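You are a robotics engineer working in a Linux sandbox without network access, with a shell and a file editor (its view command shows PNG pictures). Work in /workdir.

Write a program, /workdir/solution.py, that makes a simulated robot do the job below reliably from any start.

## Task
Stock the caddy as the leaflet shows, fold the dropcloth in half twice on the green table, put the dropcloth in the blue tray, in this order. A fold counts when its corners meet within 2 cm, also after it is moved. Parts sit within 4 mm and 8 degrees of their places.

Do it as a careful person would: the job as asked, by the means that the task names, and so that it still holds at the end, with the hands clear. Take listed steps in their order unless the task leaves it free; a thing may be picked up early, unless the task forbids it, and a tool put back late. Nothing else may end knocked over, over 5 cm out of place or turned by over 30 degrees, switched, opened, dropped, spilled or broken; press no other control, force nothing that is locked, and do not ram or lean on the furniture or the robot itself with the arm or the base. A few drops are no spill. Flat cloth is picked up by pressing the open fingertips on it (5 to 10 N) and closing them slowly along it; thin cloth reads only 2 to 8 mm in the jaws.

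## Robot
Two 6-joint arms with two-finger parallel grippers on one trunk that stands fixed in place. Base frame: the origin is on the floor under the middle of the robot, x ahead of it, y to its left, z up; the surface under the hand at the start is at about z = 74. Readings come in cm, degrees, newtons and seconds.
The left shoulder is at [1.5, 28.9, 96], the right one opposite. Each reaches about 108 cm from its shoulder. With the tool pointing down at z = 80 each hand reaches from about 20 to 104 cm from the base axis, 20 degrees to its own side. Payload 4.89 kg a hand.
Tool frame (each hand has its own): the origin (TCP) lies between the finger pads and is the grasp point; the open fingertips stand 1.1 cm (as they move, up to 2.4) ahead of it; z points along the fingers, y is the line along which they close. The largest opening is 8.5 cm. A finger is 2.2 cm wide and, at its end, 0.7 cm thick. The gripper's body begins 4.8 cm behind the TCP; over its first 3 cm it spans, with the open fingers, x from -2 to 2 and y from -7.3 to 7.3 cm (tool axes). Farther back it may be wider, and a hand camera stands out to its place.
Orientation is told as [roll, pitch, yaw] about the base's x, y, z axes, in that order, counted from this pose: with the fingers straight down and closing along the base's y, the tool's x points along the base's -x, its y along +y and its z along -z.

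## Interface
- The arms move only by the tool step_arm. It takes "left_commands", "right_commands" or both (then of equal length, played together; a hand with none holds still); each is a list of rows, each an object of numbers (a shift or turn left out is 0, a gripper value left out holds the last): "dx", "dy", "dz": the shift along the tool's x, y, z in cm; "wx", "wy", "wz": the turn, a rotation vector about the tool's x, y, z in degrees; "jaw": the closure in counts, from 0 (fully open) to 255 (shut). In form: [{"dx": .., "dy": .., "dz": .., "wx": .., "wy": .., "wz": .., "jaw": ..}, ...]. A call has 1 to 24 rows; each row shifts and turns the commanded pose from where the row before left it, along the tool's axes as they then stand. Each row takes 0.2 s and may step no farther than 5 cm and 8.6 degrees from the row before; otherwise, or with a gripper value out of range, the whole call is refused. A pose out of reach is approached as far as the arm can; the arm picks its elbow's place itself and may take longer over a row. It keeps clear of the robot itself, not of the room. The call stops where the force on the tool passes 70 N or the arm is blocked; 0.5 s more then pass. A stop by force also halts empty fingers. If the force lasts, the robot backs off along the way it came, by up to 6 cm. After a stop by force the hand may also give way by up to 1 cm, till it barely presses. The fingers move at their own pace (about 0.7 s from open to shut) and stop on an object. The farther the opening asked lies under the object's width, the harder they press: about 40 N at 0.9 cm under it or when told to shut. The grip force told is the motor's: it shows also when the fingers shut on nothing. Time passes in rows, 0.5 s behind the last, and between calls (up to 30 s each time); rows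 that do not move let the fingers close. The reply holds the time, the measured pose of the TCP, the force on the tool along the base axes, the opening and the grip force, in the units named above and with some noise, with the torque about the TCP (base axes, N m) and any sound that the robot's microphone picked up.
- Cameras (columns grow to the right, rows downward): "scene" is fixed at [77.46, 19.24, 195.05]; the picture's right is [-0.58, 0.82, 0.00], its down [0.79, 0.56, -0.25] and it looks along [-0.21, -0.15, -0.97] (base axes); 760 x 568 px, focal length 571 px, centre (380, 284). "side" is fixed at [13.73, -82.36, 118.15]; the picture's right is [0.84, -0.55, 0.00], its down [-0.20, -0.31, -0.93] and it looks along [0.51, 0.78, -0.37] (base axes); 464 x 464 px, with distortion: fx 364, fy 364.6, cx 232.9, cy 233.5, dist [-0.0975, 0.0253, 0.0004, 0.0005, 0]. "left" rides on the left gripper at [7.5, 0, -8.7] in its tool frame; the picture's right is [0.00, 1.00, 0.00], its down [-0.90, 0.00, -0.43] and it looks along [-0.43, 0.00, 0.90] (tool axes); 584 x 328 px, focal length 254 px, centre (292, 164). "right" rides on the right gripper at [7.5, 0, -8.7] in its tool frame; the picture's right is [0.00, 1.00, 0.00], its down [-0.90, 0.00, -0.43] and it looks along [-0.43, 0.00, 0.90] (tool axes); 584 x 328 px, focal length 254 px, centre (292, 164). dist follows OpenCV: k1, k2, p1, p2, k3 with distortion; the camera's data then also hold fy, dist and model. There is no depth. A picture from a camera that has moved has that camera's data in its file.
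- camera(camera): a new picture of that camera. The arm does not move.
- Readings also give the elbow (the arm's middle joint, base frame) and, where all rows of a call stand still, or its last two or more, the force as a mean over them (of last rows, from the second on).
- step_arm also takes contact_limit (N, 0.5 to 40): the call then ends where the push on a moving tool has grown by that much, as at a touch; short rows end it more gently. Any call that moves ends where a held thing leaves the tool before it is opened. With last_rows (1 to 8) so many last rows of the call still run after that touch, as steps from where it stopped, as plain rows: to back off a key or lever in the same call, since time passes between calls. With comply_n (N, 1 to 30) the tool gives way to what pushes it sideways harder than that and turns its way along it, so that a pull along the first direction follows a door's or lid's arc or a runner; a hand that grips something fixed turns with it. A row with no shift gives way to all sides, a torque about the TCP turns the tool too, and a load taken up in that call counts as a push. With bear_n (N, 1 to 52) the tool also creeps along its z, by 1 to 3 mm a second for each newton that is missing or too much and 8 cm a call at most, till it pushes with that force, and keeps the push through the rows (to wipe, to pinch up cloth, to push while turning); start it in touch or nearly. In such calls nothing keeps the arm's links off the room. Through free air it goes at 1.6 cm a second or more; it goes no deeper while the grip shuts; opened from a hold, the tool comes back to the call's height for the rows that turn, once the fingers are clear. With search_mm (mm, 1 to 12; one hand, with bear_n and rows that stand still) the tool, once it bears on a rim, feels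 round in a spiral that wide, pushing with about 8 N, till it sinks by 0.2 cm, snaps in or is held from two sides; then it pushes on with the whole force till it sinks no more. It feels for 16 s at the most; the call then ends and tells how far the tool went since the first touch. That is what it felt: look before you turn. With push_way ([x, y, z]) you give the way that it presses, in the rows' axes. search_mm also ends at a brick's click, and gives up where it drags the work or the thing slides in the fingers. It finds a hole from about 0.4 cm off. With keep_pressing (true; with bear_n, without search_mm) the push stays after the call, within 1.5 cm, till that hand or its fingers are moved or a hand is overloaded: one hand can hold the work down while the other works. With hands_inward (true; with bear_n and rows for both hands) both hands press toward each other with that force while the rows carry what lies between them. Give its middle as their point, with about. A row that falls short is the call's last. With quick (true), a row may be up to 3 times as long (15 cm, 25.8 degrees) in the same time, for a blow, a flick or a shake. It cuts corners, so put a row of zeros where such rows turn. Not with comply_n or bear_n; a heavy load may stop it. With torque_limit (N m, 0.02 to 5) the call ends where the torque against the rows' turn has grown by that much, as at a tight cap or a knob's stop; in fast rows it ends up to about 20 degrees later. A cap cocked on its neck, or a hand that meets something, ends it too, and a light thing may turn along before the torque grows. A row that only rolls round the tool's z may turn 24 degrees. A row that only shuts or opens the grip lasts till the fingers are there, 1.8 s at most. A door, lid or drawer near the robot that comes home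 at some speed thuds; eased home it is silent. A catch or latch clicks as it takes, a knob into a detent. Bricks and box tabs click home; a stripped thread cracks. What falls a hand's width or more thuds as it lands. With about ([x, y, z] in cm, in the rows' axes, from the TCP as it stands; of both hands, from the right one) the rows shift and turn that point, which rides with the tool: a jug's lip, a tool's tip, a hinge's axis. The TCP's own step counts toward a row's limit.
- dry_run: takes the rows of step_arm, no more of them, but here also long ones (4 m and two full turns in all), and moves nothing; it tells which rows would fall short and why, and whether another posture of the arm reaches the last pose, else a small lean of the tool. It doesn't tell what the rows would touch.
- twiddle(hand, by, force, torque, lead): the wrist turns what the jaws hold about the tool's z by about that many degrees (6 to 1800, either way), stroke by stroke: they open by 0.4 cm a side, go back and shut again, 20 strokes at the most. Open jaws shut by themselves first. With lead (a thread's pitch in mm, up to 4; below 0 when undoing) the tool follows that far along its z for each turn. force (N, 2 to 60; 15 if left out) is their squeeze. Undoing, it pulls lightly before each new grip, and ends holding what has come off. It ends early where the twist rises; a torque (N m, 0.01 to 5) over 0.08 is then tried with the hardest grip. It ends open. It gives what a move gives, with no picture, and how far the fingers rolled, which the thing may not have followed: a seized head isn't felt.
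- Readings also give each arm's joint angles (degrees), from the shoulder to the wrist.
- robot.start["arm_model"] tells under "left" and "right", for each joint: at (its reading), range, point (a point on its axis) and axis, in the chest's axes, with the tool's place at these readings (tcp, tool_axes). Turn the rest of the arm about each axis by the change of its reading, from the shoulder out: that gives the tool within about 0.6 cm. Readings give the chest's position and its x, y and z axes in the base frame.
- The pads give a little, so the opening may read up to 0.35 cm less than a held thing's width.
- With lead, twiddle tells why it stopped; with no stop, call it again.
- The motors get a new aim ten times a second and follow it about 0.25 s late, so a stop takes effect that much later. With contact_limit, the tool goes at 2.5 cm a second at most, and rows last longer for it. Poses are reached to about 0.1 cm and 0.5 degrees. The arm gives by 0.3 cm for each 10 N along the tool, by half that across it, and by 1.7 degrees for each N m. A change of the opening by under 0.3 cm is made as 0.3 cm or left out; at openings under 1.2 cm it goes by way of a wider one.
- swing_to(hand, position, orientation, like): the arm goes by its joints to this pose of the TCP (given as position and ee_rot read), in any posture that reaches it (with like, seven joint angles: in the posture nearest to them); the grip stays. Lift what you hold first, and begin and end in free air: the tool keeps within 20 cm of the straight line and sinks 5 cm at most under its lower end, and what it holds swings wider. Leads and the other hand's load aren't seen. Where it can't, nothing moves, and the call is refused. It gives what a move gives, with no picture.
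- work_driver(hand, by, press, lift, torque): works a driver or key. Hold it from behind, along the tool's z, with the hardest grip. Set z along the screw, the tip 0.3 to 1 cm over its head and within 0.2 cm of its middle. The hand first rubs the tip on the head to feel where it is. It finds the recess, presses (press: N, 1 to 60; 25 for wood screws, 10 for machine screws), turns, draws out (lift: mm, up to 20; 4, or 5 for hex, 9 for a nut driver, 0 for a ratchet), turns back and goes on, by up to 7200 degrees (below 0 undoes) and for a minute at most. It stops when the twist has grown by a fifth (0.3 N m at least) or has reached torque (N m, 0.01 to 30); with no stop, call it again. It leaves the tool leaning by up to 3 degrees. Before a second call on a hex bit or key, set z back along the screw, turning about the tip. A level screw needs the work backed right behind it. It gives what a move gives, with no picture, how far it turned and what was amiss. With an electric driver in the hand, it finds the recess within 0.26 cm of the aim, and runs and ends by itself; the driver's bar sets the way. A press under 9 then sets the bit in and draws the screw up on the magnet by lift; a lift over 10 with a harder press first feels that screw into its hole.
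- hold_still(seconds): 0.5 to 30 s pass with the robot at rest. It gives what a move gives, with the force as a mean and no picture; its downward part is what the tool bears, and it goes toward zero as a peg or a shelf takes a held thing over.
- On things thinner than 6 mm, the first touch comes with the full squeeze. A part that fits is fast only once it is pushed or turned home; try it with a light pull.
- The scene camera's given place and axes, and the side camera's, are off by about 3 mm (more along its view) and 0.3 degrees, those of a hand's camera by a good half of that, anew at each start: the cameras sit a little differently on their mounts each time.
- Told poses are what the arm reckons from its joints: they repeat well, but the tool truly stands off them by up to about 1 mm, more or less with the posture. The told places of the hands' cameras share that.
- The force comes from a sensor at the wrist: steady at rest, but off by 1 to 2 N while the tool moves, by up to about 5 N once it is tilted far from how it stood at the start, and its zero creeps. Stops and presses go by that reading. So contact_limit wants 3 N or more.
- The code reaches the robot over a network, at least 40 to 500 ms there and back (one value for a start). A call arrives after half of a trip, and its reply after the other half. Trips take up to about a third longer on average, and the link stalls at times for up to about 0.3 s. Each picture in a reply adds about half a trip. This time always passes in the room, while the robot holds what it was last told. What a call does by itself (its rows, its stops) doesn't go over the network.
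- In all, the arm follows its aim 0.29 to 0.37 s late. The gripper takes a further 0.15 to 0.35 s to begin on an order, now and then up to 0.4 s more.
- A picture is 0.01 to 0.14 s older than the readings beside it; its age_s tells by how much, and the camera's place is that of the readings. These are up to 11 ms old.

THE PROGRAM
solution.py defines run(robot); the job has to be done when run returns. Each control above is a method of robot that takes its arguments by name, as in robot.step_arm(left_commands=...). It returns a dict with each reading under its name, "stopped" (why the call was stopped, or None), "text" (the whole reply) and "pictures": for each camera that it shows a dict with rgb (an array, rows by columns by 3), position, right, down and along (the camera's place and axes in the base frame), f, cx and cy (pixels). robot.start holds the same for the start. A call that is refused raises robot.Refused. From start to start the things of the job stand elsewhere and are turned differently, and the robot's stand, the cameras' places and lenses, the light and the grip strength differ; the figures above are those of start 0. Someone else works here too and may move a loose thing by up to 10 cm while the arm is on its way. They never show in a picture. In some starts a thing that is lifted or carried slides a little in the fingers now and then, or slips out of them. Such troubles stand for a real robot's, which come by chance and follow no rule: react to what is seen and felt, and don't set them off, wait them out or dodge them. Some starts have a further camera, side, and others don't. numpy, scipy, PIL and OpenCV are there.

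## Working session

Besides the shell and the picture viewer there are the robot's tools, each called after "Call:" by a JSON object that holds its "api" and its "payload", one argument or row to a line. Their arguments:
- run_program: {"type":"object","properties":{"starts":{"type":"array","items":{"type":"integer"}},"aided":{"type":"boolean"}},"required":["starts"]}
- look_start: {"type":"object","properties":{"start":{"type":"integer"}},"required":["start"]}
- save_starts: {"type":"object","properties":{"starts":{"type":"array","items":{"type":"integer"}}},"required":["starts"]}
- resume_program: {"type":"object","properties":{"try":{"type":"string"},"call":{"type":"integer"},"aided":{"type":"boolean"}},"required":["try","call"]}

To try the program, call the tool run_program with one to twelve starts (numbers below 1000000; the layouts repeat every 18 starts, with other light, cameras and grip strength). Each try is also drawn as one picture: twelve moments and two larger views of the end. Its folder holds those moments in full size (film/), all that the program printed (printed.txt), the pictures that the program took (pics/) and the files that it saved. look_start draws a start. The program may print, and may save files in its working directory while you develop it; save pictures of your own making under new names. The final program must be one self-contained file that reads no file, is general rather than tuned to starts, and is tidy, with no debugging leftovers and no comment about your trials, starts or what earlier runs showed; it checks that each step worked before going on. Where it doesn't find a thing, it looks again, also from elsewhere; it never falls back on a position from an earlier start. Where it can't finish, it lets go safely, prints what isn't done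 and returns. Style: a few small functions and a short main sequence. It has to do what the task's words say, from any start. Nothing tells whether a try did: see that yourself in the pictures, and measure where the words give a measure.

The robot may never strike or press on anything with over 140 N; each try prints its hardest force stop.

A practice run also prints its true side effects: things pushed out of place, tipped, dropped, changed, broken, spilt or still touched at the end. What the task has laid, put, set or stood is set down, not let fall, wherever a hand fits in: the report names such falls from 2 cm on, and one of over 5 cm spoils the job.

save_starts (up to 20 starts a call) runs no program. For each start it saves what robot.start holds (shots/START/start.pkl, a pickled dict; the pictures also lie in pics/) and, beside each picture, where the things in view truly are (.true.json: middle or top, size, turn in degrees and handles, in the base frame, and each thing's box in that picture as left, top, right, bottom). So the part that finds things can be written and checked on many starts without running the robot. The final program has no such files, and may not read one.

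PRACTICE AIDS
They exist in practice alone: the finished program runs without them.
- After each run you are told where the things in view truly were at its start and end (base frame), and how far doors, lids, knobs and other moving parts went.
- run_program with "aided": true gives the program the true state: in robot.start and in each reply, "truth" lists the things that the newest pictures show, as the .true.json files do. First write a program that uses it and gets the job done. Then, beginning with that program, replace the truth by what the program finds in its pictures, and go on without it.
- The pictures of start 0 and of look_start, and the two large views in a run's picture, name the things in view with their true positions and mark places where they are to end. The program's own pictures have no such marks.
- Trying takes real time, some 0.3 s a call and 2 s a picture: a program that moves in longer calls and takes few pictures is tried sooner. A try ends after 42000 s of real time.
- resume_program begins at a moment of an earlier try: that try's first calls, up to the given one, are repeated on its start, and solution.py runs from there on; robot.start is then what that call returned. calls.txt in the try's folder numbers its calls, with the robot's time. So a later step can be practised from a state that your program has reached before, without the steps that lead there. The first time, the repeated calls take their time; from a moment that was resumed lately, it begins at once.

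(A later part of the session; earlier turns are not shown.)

Call:
{"api": "run_program", "payload": {
  "starts": [54,55,56,57,58,59,60,61,62,63,64,65],
  "aided": true
}}

```text
start 54: the program ran to its end; ended at 842 s after 671 calls; force stops 0; side effects: none; picture: runs/015_start54/film.png
truly, at the start (base frame, cm): sage sample pot middle [59.9, -31.9, 76.9], turned -70.0 degrees; brick sample pot middle [48.3, -10.2, 76.9], turned 37.0 degrees; slate sample pot middle [58.0, -43.5, 76.9], turned -97.0 degrees; trim sample pot middle [60.4, -16.9, 76.9], turned -137.0 degrees; mini roller sleeve middle [73.2, -24.8, 79.0], turned -162.0 degrees; mini roller sleeve middle [66.7, -29.7, 79.0], turned 116.0 degrees; painter tape roll middle [73.8, -6.6, 75.8], turned 66.0 degrees; wall filler bottle middle [74.0, -31.1, 79.0], turned -97.0 degrees; sanding block middle [69.6, -43.8, 77.3], turned -82.0 degrees; dropcloth middle [63.3, 17.7, 76.4], its own corners [[59.6, 22.5, 74.1], [62.1, 4.3, 76.0], [65.2, 19.8, 81.4], [68.7, 32.1, 74.1]], 18% lying open; blue tray top [59.7, 51.0, 74.4], turned -71.0 degrees; leaflet middle [90.2, -25.0, 97.3], turned -90.0 degrees; paint caddy middle [44.0, -28.0, 77.0], turned -90.0 degrees; blue tray middle [59.7, 51.0, 76.0], turned -71.0 degrees
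truly, at the end (base frame, cm): sage sample pot middle [39.3, -18.4, 77.8], turned -70.0 degrees; brick sample pot middle [39.3, -24.8, 77.8], turned 72.0 degrees; slate sample pot middle [39.4, -31.3, 77.8], turned -57.0 degrees; trim sample pot middle [39.4, -37.7, 77.8], turned -96.0 degrees; mini roller sleeve middle [44.9, -18.2, 79.9], turned -164.0 degrees; mini roller sleeve middle [50.8, -18.3, 79.9], turned 116.0 degrees; painter tape roll middle [48.1, -27.8, 76.7], turned 98.0 degrees; wall filler bottle middle [47.9, -28.0, 79.9], turned -60.0 degrees; sanding block middle [47.8, -38.1, 78.2], turned -90.0 degrees; dropcloth middle [62.6, 13.9, 74.8], its own corners [[68.5, -2.9, 74.5], [39.6, 4.5, 74.9], [44.1, 19.0, 74.3], [67.7, 26.3, 74.1]], 52% lying open; green table top [65.5, 15.0, 74.0], turned -90.0 degrees; blue tray top [59.7, 51.0, 74.4], turned -71.0 degrees; leaflet middle [90.2, -25.0, 97.3], turned -90.0 degrees; blue tray middle [59.7, 51.0, 76.0], turned -71.0 degrees; paint caddy middle [44.0, -28.0, 77.0], turned -90.0 degrees
filler bottle: stopped in row 7 (right hand): the held thing left the tool; the commanded pose is now the measured one
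sample pot: the fingers did not get hold of it
EXC fold1 the cloth could not be opened

start 55: the program ran to its end; ended at 795 s after 623 calls; force stops 0; side effects: none; picture: runs/015_start55/film.png
truly, at the start (base frame, cm): sage sample pot middle [69.3, -24.1, 76.9], turned -86.0 degrees; brick sample pot middle [68.1, -12.9, 76.9], turned -115.0 degrees; slate sample pot middle [62.1, -40.6, 76.9], turned 175.0 degrees; trim sample pot middle [54.9, 2.7, 76.9], turned 17.0 degrees; mini roller sleeve middle [75.9, -20.7, 79.0], turned 54.0 degrees; mini roller sleeve middle [82.8, -26.9, 79.0], turned 124.0 degrees; painter tape roll middle [79.8, -11.1, 75.8], turned 84.0 degrees; wall filler bottle middle [68.6, -35.6, 79.0], turned 122.0 degrees; sanding block middle [83.3, -37.2, 77.3], turned -59.0 degrees; dropcloth middle [62.2, 21.6, 76.6], its own corners [[56.7, 23.7, 74.1], [67.2, 9.8, 77.1], [59.6, 19.9, 81.2], [57.9, 36.1, 74.1]], 17% lying open; green table top [75.5, 20.0, 74.0], turned -90.0 degrees; blue tray top [74.7, 66.7, 74.4], turned -86.0 degrees; paint caddy middle [54.0, -23.0, 77.0], turned -90.0 degrees
truly, at the end (base frame, cm): sage sample pot middle [49.3, -13.4, 77.8], turned -86.0 degrees; brick sample pot middle [49.3, -19.8, 77.8], turned -76.0 degrees; slate sample pot middle [49.3, -26.2, 77.8], turned -146.0 degrees; trim sample pot middle [49.3, -32.7, 77.8], turned 56.0 degrees; mini roller sleeve middle [60.7, -13.2, 79.9], turned 51.0 degrees; mini roller sleeve middle [54.9, -13.2, 79.9], turned 122.0 degrees; painter tape roll middle [57.9, -23.1, 76.7], turned 83.0 degrees; wall filler bottle middle [57.9, -23.0, 79.9], turned 122.0 degrees; sanding block middle [57.7, -33.0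, 78.2], turned -90.0 degrees; dropcloth middle [79.3, 20.2, 75.4], its own corners [[87.6, 44.4, 74.4], [74.1, -0.5, 77.7], [60.4, 0.9, 74.3], [79.8, 19.0, 74.4]], 34% lying open; green table top [75.5, 20.0, 74.0], turned -90.0 degrees; blue tray top [74.7, 66.7, 74.4], turned -86.0 degrees; leaflet middle [100.2, -20.0, 97.3], turned -90.0 degrees; blue tray middle [74.7, 66.7, 76.0], turned -86.0 degrees; paint caddy middle [54.0, -23.0, 77.0], turned -90.0 degrees
EXC fold1 the cloth could not be opened

start 56: the program ran to its end; ended at 794 s after 798 calls; force stops 1, the hardest at 79 N; side effects: none; picture: runs/015_start56/film.png
truly, at the start (base frame, cm): sage sample pot middle [47.9, -30.3, 76.9], turned -136.0 degrees; brick sample pot middle [49.2, -11.1, 76.9], turned 178.0 degrees; slate sample pot middle [50.1, -38.1, 76.9], turned 96.0 degrees; trim sample pot middle [47.9, -18.2, 76.9], turned -13.0 degrees; mini roller sleeve middle [58.2, -12.5, 79.0], turned -138.0 degrees; mini roller sleeve middle [44.1, 4.2, 79.0], turned 161.0 degrees; painter tape roll middle [63.4, 0.7, 75.8], turned 41.0 degrees; wall filler bottle middle [64.7, -21.7, 79.0], turned -90.0 degrees; sanding block middle [65.2, -38.6, 77.3], turned 66.0 degrees; dropcloth middle [41.0, 19.3, 76.4], its own corners [[37.4, 23.8, 74.1], [37.7, 7.0, 76.5], [43.6, 22.1, 81.9], [46.9, 33.7, 74.1]], 17% lying open; green table top [55.5, 20.0, 74.0], turned -90.0 degrees; blue tray top [51.0, 58.6, 74.4], turned -110.0 degrees; leaflet middle [79.4, -19.5, 97.3], turned -90.0 degrees; paint caddy middle [34.0, -23.0, 77.0], turned -90.0 degrees
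truly, at the end (base frame, cm): sage sample pot middle [29.3, -13.3, 77.8], turned -136.0 degrees; brick sample pot middle [29.4, -19.8, 77.8], turned -172.0 degrees; slate sample pot middle [29.4, -26.1, 77.8], turned 56.0 degrees; trim sample pot middle [55.0, -8.9, 76.9], turned -12.0 degrees; mini roller sleeve middle [40.8, -13.1, 79.9], turned -139.0 degrees; mini roller sleeve middle [34.9, -13.2, 79.9], turned 162.0 degrees; painter tape roll middle [37.9, -22.9, 76.7], turned 80.0 degrees; wall filler bottle middle [37.9, -23.0, 79.9], turned -89.0 degrees; sanding block middle [37.9, -32.9, 78.2], turned 90.0 degrees; dropcloth middle [60.7, 17.4, 75.8], its own corners [[56.4, 37.8, 74.1], [57.5, 15.7, 74.1], [65.4, 4.5, 74.1], [55.8, 32.2, 74.1]], 23% lying open; green table top [55.5, 20.0, 74.0], turned -90.0 degrees; blue tray top [51.0, 58.6, 74.4], turned -110.0 degrees; leaflet middle [79.4, -19.5, 97.3], turned -90.0 degrees; blue tray middle [51.0, 58.6, 76.0], turned -110.0 degrees; paint caddy middle [34.0, -23.0, 77.0], turned -90.0 degrees
EXC stock the sample pot is not in the caddy
EXC fold1 the cloth could not be opened

start 57: the program ran to its end; ended at 794 s after 627 calls; force stops 0; side effects: none; picture: runs/015_start57/film.png
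truly, at the start (base frame, cm): sage sample pot middle [43.9, -10.1, 76.9], turned -172.0 degrees; brick sample pot middle [51.7, -8.0, 76.9], turned 162.0 degrees; slate sample pot middle [51.2, -50.6, 76.9], turned -97.0 degrees; trim sample pot middle [55.5, -19.9, 76.9], turned -89.0 degrees; mini roller sleeve middle [67.9, -4.2, 79.0], turned 74.0 degrees; mini roller sleeve middle [63.5, -38.8, 79.0], turned 173.0 degrees; painter tape roll middle [66.4, -25.4, 75.8], turned 130.0 degrees; wall filler bottle middle [51.9, -42.7, 79.0], turned 169.0 degrees; sanding block middle [61.1, -45.8, 77.3], turned 67.0 degrees; dropcloth middle [45.1, 10.8, 76.8], its own corners [[39.8, 13.1, 74.1], [50.9, -0.1, 77.1], [41.6, 10.2, 80.8], [40.6, 24.3, 74.1]], 15% lying open; green table top [60.5, 10.0, 74.0], turned -90.0 degrees; blue tray top [57.8, 43.5, 74.4], turned -95.0 degrees; leaflet middle [85.2, -30.0, 97.3], turned -90.0 degrees; blue tray middle [57.8, 43.5, 76.0], turned -95.0 degrees; paint caddy middle [39.0, -33.0, 77.0], turned -90.0 degrees
truly, at the end (base frame, cm): sage sample pot middle [34.4, -23.4, 77.8], turned -172.0 degrees; brick sample pot middle [34.4, -29.9, 77.8], turned -159.0 degrees; slate sample pot middle [34.4, -36.2, 77.8], turned -137.0 degrees; trim sample pot middle [34.4, -42.6, 77.8], turned -49.0 degrees; mini roller sleeve middle [45.7, -23.3, 79.9], turned 74.0 degrees; mini roller sleeve middle [39.9, -23.3, 79.9], turned 173.0 degrees; painter tape roll middle [42.9, -33.1, 76.7], turned 125.0 degrees; wall filler bottle middle [42.9, -33.0, 79.9], turned 170.0 degrees; sanding block middle [42.8, -43.0, 78.2], turned 90.0 degrees; dropcloth middle [65.6, 0.6, 75.3], its own corners [[66.6, 26.2, 74.1], [50.1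, -9.4, 77.0], [70.5, -11.1, 74.5], [64.2, 15.4, 74.4]], 34% lying open; green table top [60.5, 10.0, 74.0], turned -90.0 degrees; blue tray top [57.8, 43.5, 74.4], turned -95.0 degrees; leaflet middle [85.2, -30.0, 97.3], turned -90.0 degrees; blue tray middle [57.8, 43.5, 76.0], turned -95.0 degrees; paint caddy middle [39.0, -33.0, 77.0], turned -90.0 degrees
EXC fold1 the cloth could not be opened

start 58: the program ran to its end; ended at 975 s after 678 calls; force stops 0; side effects: none; picture: runs/015_start58/film.png
truly, at the start (base frame, cm): sage sample pot middle [55.9, -41.2, 76.9], turned 38.0 degrees; brick sample pot middle [55.1, -27.1, 76.9], turned -128.0 degrees; slate sample pot middle [45.4, -47.2, 76.9], turned -136.0 degrees; trim sample pot middle [50.7, -0.5, 77.0], turned 97.0 degrees; mini roller sleeve middle [53.3, -18.8, 79.0], turned 82.0 degrees; mini roller sleeve middle [65.1, -37.8, 79.0], turned 99.0 degrees; painter tape roll middle [69.2, -6.0, 75.8], turned 137.0 degrees; wall filler bottle middle [71.3, -24.0, 79.0], turned -5.0 degrees; sanding block middle [72.5, -36.1, 77.3], turned -26.0 degrees; dropcloth middle [54.5, 12.5, 76.6], its own corners [[50.1, 16.3, 74.1], [51.8, 0.8, 74.0], [51.4, 13.8, 81.2], [55.1, 27.3, 74.1]], 15% lying open; green table top [60.5, 15.0, 74.0], turned -90.0 degrees; blue tray top [52.3, 53.8, 74.4], turned -92.0 degrees; paint caddy middle [39.0, -28.0, 77.0], turned -90.0 degrees; leaflet middle [85.6, -24.9, 97.3], turned -90.0 degrees
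truly, at the end (base frame, cm): sage sample pot middle [34.4, -18.4, 77.8], turned 38.0 degrees; brick sample pot middle [34.4, -24.9, 77.8], turned -87.0 degrees; slate sample pot middle [34.4, -31.1, 77.8], turned -176.0 degrees; trim sample pot middle [34.4, -37.7, 77.8], turned 138.0 degrees; mini roller sleeve middle [45.8, -18.3, 79.9], turned 82.0 degrees; mini roller sleeve middle [40.0, -18.2, 79.9], turned 98.0 degrees; painter tape roll middle [42.9, -27.9, 76.7], turned 102.0 degrees; wall filler bottle middle [42.9, -28.0, 79.9], turned -5.0 degrees; sanding block middle [42.8, -38.0, 78.2], turned -90.0 degrees; dropcloth middle [63.7, 10.7, 74.8], its own corners [[46.8, 32.0, 74.1], [56.8, -6.7, 74.7], [60.1, -9.8, 75.2], [66.9, 36.5, 74.1]], 53% lying open; green table top [60.5, 15.0, 74.0], turned -90.0 degrees; blue tray top [52.3, 53.8, 74.4], turned -92.0 degrees; leaflet middle [85.6, -24.9, 97.3], turned -90.0 degrees; blue tray middle [52.3, 53.8, 76.0], turned -92.0 degrees; paint caddy middle [39.0, -28.0, 77.0], turned -90.0 degrees
EXC fold1 the cloth could not be opened

start 59: the program ran to its end; ended at 671 s after 592 calls; force stops 0; side effects: none; picture: runs/015_start59/film.png
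truly, at the start (base frame, cm): sage sample pot middle [54.3, -43.7, 76.9], turned -60.0 degrees; brick sample pot middle [49.9, -19.4, 76.9], turned -24.0 degrees; slate sample pot middle [54.1, -52.4, 76.9], turned -120.0 degrees; trim sample pot middle [54.1, -32.0, 76.9], turned -66.0 degrees; mini roller sleeve middle [61.5, -49.2, 79.0], turned -62.0 degrees; mini roller sleeve middle [71.8, -45.0, 79.0], turned -177.0 degrees; painter tape roll middle [65.8, -6.6, 75.8], turned 95.0 degrees; wall filler bottle middle [63.8, -35.5, 79.0], turned -98.0 degrees; sanding block middle [63.4, -54.8, 77.3], turned -92.0 degrees; dropcloth middle [51.5, 9.8, 76.6], its own corners [[45.7, 11.3, 74.1], [58.4, -1.3, 76.8], [50.4, 14.7, 81.8], [47.2, 24.0, 74.1]], 17% lying open; green table top [60.5, 5.0, 74.0], turned -90.0 degrees; blue tray top [48.2, 49.1, 74.4], turned -101.0 degrees; leaflet middle [85.2, -35.0, 97.3], turned -90.0 degrees; paint caddy middle [39.0, -38.0, 77.0], turned -90.0 degrees
truly, at the end (base frame, cm): sage sample pot middle [34.4, -28.4, 77.8], turned -60.0 degrees; brick sample pot middle [34.4, -34.9, 77.8], turned 12.0 degrees; slate sample pot middle [34.4, -41.2, 77.8], turned -159.0 degrees; trim sample pot middle [34.4, -47.6, 77.8], turned -105.0 degrees; mini roller sleeve middle [39.9, -28.2, 79.9], turned -62.0 degrees; mini roller sleeve middle [45.8, -28.2, 79.9], turned -177.0 degrees; painter tape roll middle [43.0, -37.9, 76.7], turned 62.0 degrees; wall filler bottle middle [42.9, -38.0, 79.9], turned -98.0 degrees; sanding block middle [42.9, -48.1, 78.2], turned -90.0 degrees; dropcloth middle [65.2, 3.3, 75.3], its own corners [[66.6, 23.5, 75.5], [65.8, -16.0, 74.1], [59.4, -22.5, 74.4], [66.4, 21.5, 79.4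]], 26% lying open; green table top [60.5, 5.0, 74.0], turned -90.0 degrees; blue tray top [48.2, 49.1, 74.4], turned -101.0 degrees; leaflet middle [85.2, -35.0, 97.3], turned -90.0 degrees; blue tray middle [48.2, 49.1, 76.0], turned -101.0 degrees; paint caddy middle [39.0, -38.0, 77.0], turned -90.0 degrees
EXC fold1 the cloth could not be opened

start 60: the program ran to its end; ended at 668 s after 512 calls; force stops 0; side effects: none; picture: runs/015_start60/film.png
truly, at the start (base frame, cm): sage sample pot middle [79.0, -34.2, 76.9], turned -96.0 degrees; brick sample pot middle [78.4, -3.1, 76.9], turned -39.0 degrees; slate sample pot middle [68.1, -28.6, 76.9], turned 62.0 degrees; trim sample pot middle [81.2, -13.4, 76.9], turned 123.0 degrees; mini roller sleeve middle [69.1, -48.5, 79.0], turned -9.0 degrees; mini roller sleeve middle [67.7, -38.9, 79.0], turned 109.0 degrees; painter tape roll middle [80.8, -24.0, 75.8], turned 98.0 degrees; wall filler bottle middle [86.0, -41.3, 79.0], turned -22.0 degrees; sanding block middle [77.9, -47.1, 77.3], turned -83.0 degrees; dropcloth middle [64.2, 5.4, 76.4], its own corners [[59.7, 8.9, 74.1], [66.9, -7.6, 76.5], [63.9, 8.5, 82.3], [66.5, 20.8, 74.1]], 17% lying open; green table top [75.5, 10.0, 74.0], turned -90.0 degrees; blue tray top [72.7, 48.2, 74.4], turned -84.0 degrees; paint caddy middle [54.0, -33.0, 77.0], turned -90.0 degrees; leaflet middle [100.2, -30.0, 97.3], turned -90.0 degrees
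truly, at the end (base frame, cm): sage sample pot middle [79.0, -34.2, 76.9], turned -96.0 degrees; brick sample pot middle [78.5, -1.9, 76.9], turned -42.0 degrees; slate sample pot middle [68.1, -28.6, 76.9], turned 62.0 degrees; trim sample pot middle [81.4, -14.0, 76.9], turned 122.0 degrees; mini roller sleeve middle [69.1, -48.5, 79.0], turned -9.0 degrees; mini roller sleeve middle [67.7, -38.9, 79.0], turned 109.0 degrees; painter tape roll middle [80.8, -24.0, 75.8], turned 98.0 degrees; wall filler bottle middle [86.0, -41.3, 79.0], turned -22.0 degrees; sanding block middle [77.9, -47.1, 77.3], turned -83.0 degrees; dropcloth middle [72.9, 8.8, 76.1], its own corners [[64.3, 29.5, 74.1], [76.5, -8.9, 74.1], [72.5, -6.5, 74.1], [67.5, 21.2, 74.1]], 29% lying open; green table top [75.5, 10.0, 74.0], turned -90.0 degrees; blue tray top [72.7, 48.2, 74.4], turned -84.0 degrees; blue tray middle [72.7, 48.2, 76.0], turned -84.0 degrees; leaflet middle [100.2, -30.0, 97.3], turned -90.0 degrees; paint caddy middle [54.0, -33.0, 77.0], turned -90.0 degrees
sanding block: it was not found
sanding block: it was not found
sanding block: it is no longer where it was
sanding block: it is no longer where it was
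sanding block: it is no longer where it was
sanding block: it is no longer where it was
sanding block: it was not found
EXC stock the sanding block is not in the caddy
opening the cloth: there is no room to lay the cloth down
EXC fold1 the cloth could not be opened

start 61: the program ran to its end; ended at 628 s after 626 calls; force stops 0; side effects: none; picture: runs/015_start61/film.png
truly, at the start (base frame, cm): sage sample pot middle [53.9, -34.7, 76.9], turned -87.0 degrees; brick sample pot middle [47.2, -5.5, 76.9], turned 149.0 degrees; slate sample pot middle [69.9, -31.8, 76.9], turned 130.0 degrees; trim sample pot middle [60.9, -41.5, 76.9], turned -78.0 degrees; mini roller sleeve middle [62.0, -32.3, 79.0], turned -13.0 degrees; mini roller sleeve middle [56.8, -49.6, 79.0], turned 111.0 degrees; painter tape roll middle [70.4, -16.1, 75.8], turned 178.0 degrees; wall filler bottle middle [54.9, -23.3, 79.0], turned 124.0 degrees; sanding block middle [69.8, -45.7, 77.3], turned -129.0 degrees; dropcloth middle [48.6, 9.1, 76.5], its own corners [[45.1, 13.0, 74.1], [47.5, -2.9, 77.7], [48.6, 14.0, 80.9], [53.8, 24.7, 74.1]], 16% lying open; green table top [60.5, 10.0, 74.0], turned -90.0 degrees; blue tray top [48.4, 49.4, 74.4], turned -73.0 degrees; leaflet middle [84.4, -30.8, 97.3], turned -90.0 degrees; paint caddy middle [39.0, -33.0, 77.0], turned -90.0 degrees
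truly, at the end (base frame, cm): sage sample pot middle [34.2, -23.5, 77.8], turned -88.0 degrees; brick sample pot middle [34.3, -29.9, 77.8], turned -173.0 degrees; slate sample pot middle [34.3, -36.3, 77.8], turned 167.0 degrees; trim sample pot middle [34.3, -42.6, 77.8], turned -39.0 degrees; mini roller sleeve middle [45.6, -23.2, 79.9], turned -14.0 degrees; mini roller sleeve middle [39.8, -23.2, 79.9], turned 110.0 degrees; painter tape roll middle [43.0, -32.9, 76.7], turned 144.0 degrees; wall filler bottle middle [42.8, -33.0, 79.9], turned 124.0 degrees; sanding block middle [42.7, -43.0, 78.2], turned -90.0 degrees; dropcloth middle [63.9, 12.7, 75.7], its own corners [[54.1, 20.4, 76.3], [53.6, 10.1, 75.3], [66.8, -5.8, 74.1], [53.4, 20.3, 74.1]], 27% lying open; green table top [60.5, 10.0, 74.0], turned -90.0 degrees; blue tray top [48.4, 49.4, 74.4], turned -73.0 degrees; leaflet middle [84.4, -30.8, 97.3], turned -90.0 degrees; blue tray middle [48.4, 49.4, 76.0], turned -73.0 degrees
EXC fold1 the cloth could not be opened

start 62: the program ran to its end; ended at 588 s after 618 calls; force stops 0; side effects: none; picture: runs/015_start62/film.png
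truly, at the start (base frame, cm): sage sample pot middle [63.4, -37.1, 76.9], turned -67.0 degrees; brick sample pot middle [77.5, -9.2, 76.9], turned -4.0 degrees; slate sample pot middle [65.3, -47.1, 76.9], turned 88.0 degrees; trim sample pot middle [62.7, -20.7, 76.9], turned -111.0 degrees; mini roller sleeve middle [66.2, -13.8, 79.0], turned -23.0 degrees; mini roller sleeve middle [78.0, -41.0, 79.0], turned 105.0 degrees; painter tape roll middle [77.5, -27.7, 75.8], turned 72.0 degrees; wall filler bottle middle [71.2, -39.6, 79.0], turned 113.0 degrees; sanding block middle [78.0, -48.0, 77.3], turned -96.0 degrees; dropcloth middle [64.4, 9.6, 76.4], its own corners [[58.7, 11.6, 74.1], [70.2, -2.4, 76.2], [65.1, 10.1, 82.3], [61.6, 25.0, 74.1]], 18% lying open; green table top [70.5, 10.0, 74.0], turned -90.0 degrees; blue tray top [63.5, 52.2, 74.4], turned -113.0 degrees; paint caddy middle [49.0, -33.0, 77.0], turned -90.0 degrees; leaflet middle [95.2, -30.0, 97.3], turned -90.0 degrees
truly, at the end (base frame, cm): sage sample pot middle [44.3, -23.4, 77.8], turned -113.0 degrees; brick sample pot middle [44.3, -29.8, 77.8], turned 33.0 degrees; slate sample pot middle [44.3, -36.1, 77.8], turned 45.0 degrees; trim sample pot middle [44.4, -42.6, 77.8], turned -150.0 degrees; mini roller sleeve middle [55.7, -23.2, 79.9], turned -18.0 degrees; mini roller sleeve middle [49.9, -23.2, 79.9], turned 105.0 degrees; painter tape roll middle [52.9, -33.1, 76.7], turned 70.0 degrees; wall filler bottle middle [52.9, -33.0, 79.9], turned 116.0 degrees; sanding block middle [52.7, -42.9, 78.2], turned -90.0 degrees; dropcloth middle [70.8, 13.7, 75.1], its own corners [[73.7, -7.9, 74.3], [68.0, 27.7, 77.7], [57.6, 26.7, 74.1], [59.4, -8.6, 74.1]], 44%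 lying open; green table top [70.5, 10.0, 74.0], turned -90.0 degrees; blue tray top [63.5, 52.2, 74.4], turned -113.0 degrees; leaflet middle [95.2, -30.0, 97.3], turned -90.0 degrees; blue tray middle [63.5, 52.2, 76.0], turned -113.0 degrees; paint caddy middle [49.0, -33.0, 77.0], turned -90.0 degrees
sample pot: the fingers did not get hold of it
EXC fold1 the cloth could not be opened

start 63: the program ran to its end; ended at 718 s after 593 calls; force stops 0; side effects: none; picture: runs/015_start63/film.png
truly, at the start (base frame, cm): sage sample pot middle [63.9, -44.5, 76.9], turned -82.0 degrees; brick sample pot middle [62.7, -25.7, 76.9], turned -73.0 degrees; slate sample pot middle [77.9, -40.7, 76.9], turned -144.0 degrees; trim sample pot middle [62.5, -36.9, 76.9], turned -89.0 degrees; mini roller sleeve middle [56.3, -20.1, 79.0], turned -177.0 degrees; mini roller sleeve middle [71.1, -41.9, 79.0], turned 88.0 degrees; painter tape roll middle [75.5, -26.8, 75.8], turned 81.0 degrees; wall filler bottle middle [64.9, -53.0, 79.0], turned -131.0 degrees; sanding block middle [80.3, -51.8, 77.3], turned -87.0 degrees; dropcloth middle [57.1, 9.8, 76.6], its own corners [[53.9, 14.6, 74.1], [57.0, -3.5, 75.8], [60.6, 13.6, 81.4], [60.2, 24.1, 74.1]], 16% lying open; green table top [70.5, 5.0, 74.0], turned -90.0 degrees; blue tray top [56.4, 42.6, 74.4], turned -79.0 degrees; paint caddy middle [49.0, -38.0, 77.0], turned -90.0 degrees; leaflet middle [95.2, -35.0, 97.3], turned -90.0 degrees
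truly, at the end (base frame, cm): sage sample pot middle [44.3, -28.4, 77.8], turned -82.0 degrees; brick sample pot middle [44.3, -34.8, 77.8], turned -34.0 degrees; slate sample pot middle [44.3, -41.1, 77.8], turned -179.0 degrees; trim sample pot middle [44.5, -47.6, 77.8], turned -129.0 degrees; mini roller sleeve middle [55.7, -28.1, 79.9], turned -178.0 degrees; mini roller sleeve middle [50.0, -28.2, 79.9], turned 88.0 degrees; painter tape roll middle [53.1, -37.9, 76.7], turned 46.0 degrees; wall filler bottle middle [53.0, -37.9, 79.9], turned -131.0 degrees; sanding block middle [52.8, -47.9, 78.2], turned -90.0 degrees; dropcloth middle [75.9, 4.6, 75.1], its own corners [[81.3, 26.8, 77.0], [72.7, -20.6, 74.2], [72.7, -0.2, 74.1], [79.0, 19.7, 74.1]], 36% lying open; green table top [70.5, 5.0, 74.0], turned -90.0 degrees; blue tray top [56.4, 42.6, 74.4], turned -79.0 degrees; leaflet middle [95.2, -35.0, 97.3], turned -90.0 degrees; blue tray middle [56.4, 42.6, 76.0], turned -79.0 degrees; paint caddy middle [49.0, -38.0, 77.0], turned -90.0 degrees
EXC fold1 the cloth could not be opened

start 64: the program ran to its end; ended at 578 s after 503 calls; force stops 1, the hardest at 80 N; side effects: none; picture: runs/015_start64/film.png
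truly, at the start (base frame, cm): sage sample pot middle [83.5, -36.1, 76.9], turned 153.0 degrees; brick sample pot middle [68.6, -10.1, 76.9], turned -163.0 degrees; slate sample pot middle [71.1, -48.7, 76.9], turned -86.0 degrees; trim sample pot middle [67.7, -24.3, 76.9], turned 96.0 degrees; mini roller sleeve middle [81.5, -26.5, 79.0], turned -78.0 degrees; mini roller sleeve middle [70.7, -42.5, 79.0], turned -163.0 degrees; painter tape roll middle [80.5, -14.7, 75.8], turned -16.0 degrees; wall filler bottle middle [86.0, -42.9, 79.0], turned -107.0 degrees; sanding block middle [78.7, -55.6, 77.3], turned -99.0 degrees; dropcloth middle [62.7, 3.1, 76.7], its own corners [[57.6, 5.8, 74.1], [66.3, -9.1, 77.0], [58.5, 1.2, 80.3], [58.3, 16.8, 74.1]], 15% lying open; green table top [75.5, 5.0, 74.0], turned -90.0 degrees; blue tray top [62.4, 39.1, 74.4], turned -73.0 degrees; paint caddy middle [54.0, -38.0, 77.0], turned -90.0 degrees; leaflet middle [100.2, -35.0, 97.3], turned -90.0 degrees; blue tray middle [62.4, 39.1, 76.0], turned -73.0 degrees
truly, at the end (base frame, cm): sage sample pot middle [83.5, -36.1, 76.9], turned 153.0 degrees; brick sample pot middle [69.7, -11.1, 76.9], turned -160.0 degrees; slate sample pot middle [71.1, -48.7, 76.9], turned -86.0 degrees; trim sample pot middle [67.7, -24.3, 76.9], turned 96.0 degrees; mini roller sleeve middle [81.5, -26.5, 79.0], turned -78.0 degrees; mini roller sleeve middle [70.7, -42.5, 79.0], turned -163.0 degrees; painter tape roll middle [84.7, -19.5, 75.8], turned -37.0 degrees; wall filler bottle middle [86.0, -42.9, 79.0], turned -107.0 degrees; sanding block middle [78.7, -55.6, 77.3], turned -99.0 degrees; dropcloth middle [84.9, -2.2, 75.9], its own corners [[87.6, -24.2, 79.3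], [92.9, 9.1, 75.9], [79.2, 20.9, 74.4], [81.8, -7.5, 75.4]], 25% lying open; green table top [75.5, 5.0, 74.0], turned -90.0 degrees; blue tray top [62.4, 39.1, 74.4], turned -73.0 degrees; leaflet middle [100.2, -35.0, 97.3], turned -90.0 degrees; blue tray middle [62.4, 39.1, 76.0], turned -73.0 degrees; paint caddy middle [54.0, -38.0, 77.0], turned -90.0 degrees
sanding block: it was not found
sanding block: it was not found
sanding block: it was not found
sanding block: it was not found
sanding block: it was not found
sanding block: it was not found
sanding block: it was not found
EXC stock the sanding block is not in the caddy
opening the cloth: stopped in row 19 (right hand): the force on the tool passed its limit at 80 N (the readings are from after the stop); the commanded pose is now the measured one
EXC fold1 the cloth could not be opened

start 65: the program ran to its end; ended at 658 s after 678 calls; force stops 0; side effects: none; picture: runs/015_start65/film.png
truly, at the start (base frame, cm): sage sample pot middle [70.1, -3.1, 76.9], turned 97.0 degrees; brick sample pot middle [53.9, -14.8, 76.9], turned 37.0 degrees; slate sample pot middle [52.0, -50.8, 76.9], turned 92.0 degrees; trim sample pot middle [62.6, -26.1, 76.9], turned -107.0 degrees; mini roller sleeve middle [58.3, -34.5, 79.0], turned 91.0 degrees; mini roller sleeve middle [72.8, -41.5, 79.0], turned 77.0 degrees; painter tape roll middle [68.0, -13.9, 75.8], turned 154.0 degrees; wall filler bottle middle [71.4, -27.3, 79.0], turned -36.0 degrees; sanding block middle [64.8, -43.9, 77.3], turned -35.0 degrees; dropcloth middle [56.8, 16.4, 76.3], its own corners [[50.5, 17.3, 74.1], [64.1, 4.6, 75.8], [55.6, 21.1, 80.0], [51.8, 30.9, 74.1]], 19% lying open; green table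 top [65.5, 10.0, 74.0], turned -90.0 degrees; blue tray top [63.3, 49.5, 74.4], turned -89.0 degrees; leaflet middle [90.2, -30.0, 97.3], turned -90.0 degrees; paint caddy middle [44.0, -33.0, 77.0], turned -90.0 degrees
truly, at the end (base frame, cm): sage sample pot middle [39.4, -23.4, 77.8], turned 98.0 degrees; brick sample pot middle [39.4, -29.8, 77.8], turned 60.0 degrees; slate sample pot middle [39.4, -36.2, 77.8], turned 129.0 degrees; trim sample pot middle [39.4, -42.6, 77.8], turned -142.0 degrees; mini roller sleeve middle [50.8, -23.3, 79.9], turned 92.0 degrees; mini roller sleeve middle [45.0, -23.3, 79.9], turned 77.0 degrees; painter tape roll middle [47.9, -32.9, 76.7], turned 124.0 degrees; wall filler bottle middle [48.1, -33.0, 79.9], turned -33.0 degrees; sanding block middle [47.9, -43.0, 78.2], turned -90.0 degrees; dropcloth middle [70.4, 10.5, 74.7], its own corners [[72.5, -15.1, 74.1], [70.6, 29.8, 74.5], [59.7, 36.5, 74.1], [59.0, -14.0, 74.1]], 53% lying open; green table top [65.5, 10.0, 74.0], turned -90.0 degrees; blue tray top [63.3, 49.5, 74.4], turned -89.0 degrees; leaflet middle [90.2, -30.0, 97.3], turned -90.0 degrees; blue tray middle [63.3, 49.5, 76.0], turned -89.0 degrees; paint caddy middle [44.0, -33.0, 77.0], turned -90.0 degrees
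tape roll: the fingers did not get hold of it
sample pot: stopped in row 7 (right hand): the held thing left the tool; the commanded pose is now the measured one
opening the cloth: the lower half of the cloth does not lie flat
opening the cloth: the cloth slipped out of the fingers
EXC fold1 the cloth could not be opened
```

```bash
cd /workdir; ls; ls runs | tail -30
```

```text
base.py
build.py
dev.py
ds.py
dv.py
err.pkl
lay.py
lay2.py
layouts.pkl
mont.py
old_p6_v2.py
old_p6_v3.py
pics
plan.py
runs
shots
solution.py
src
start0
t1.py
t10.py
t11.py
t12.py
t13.py
t14.py
t15.py
t16.py
t17.py
t18.py
t19.py
t2.py
t20.py
t21.py
t22.py
t23.py
t24.py
t3.py
t4.py
t5.py
t6.py
t7.py
t8.py
t9.py
v
vis.py
x1.py
x2.py
x3.py
xc.py
012_start25
012_start26
012_start27
012_start28
012_start29
013_start22
014_start42
014_start43
014_start44
014_start45
014_start46
014_start47
014_start48
014_start49
014_start50
014_start51
014_start52
014_start53
015_start54
015_start55
015_start56
015_start57
015_start58
015_start59
015_start60
015_start61
015_start62
015_start63
015_start64
015_start65
```

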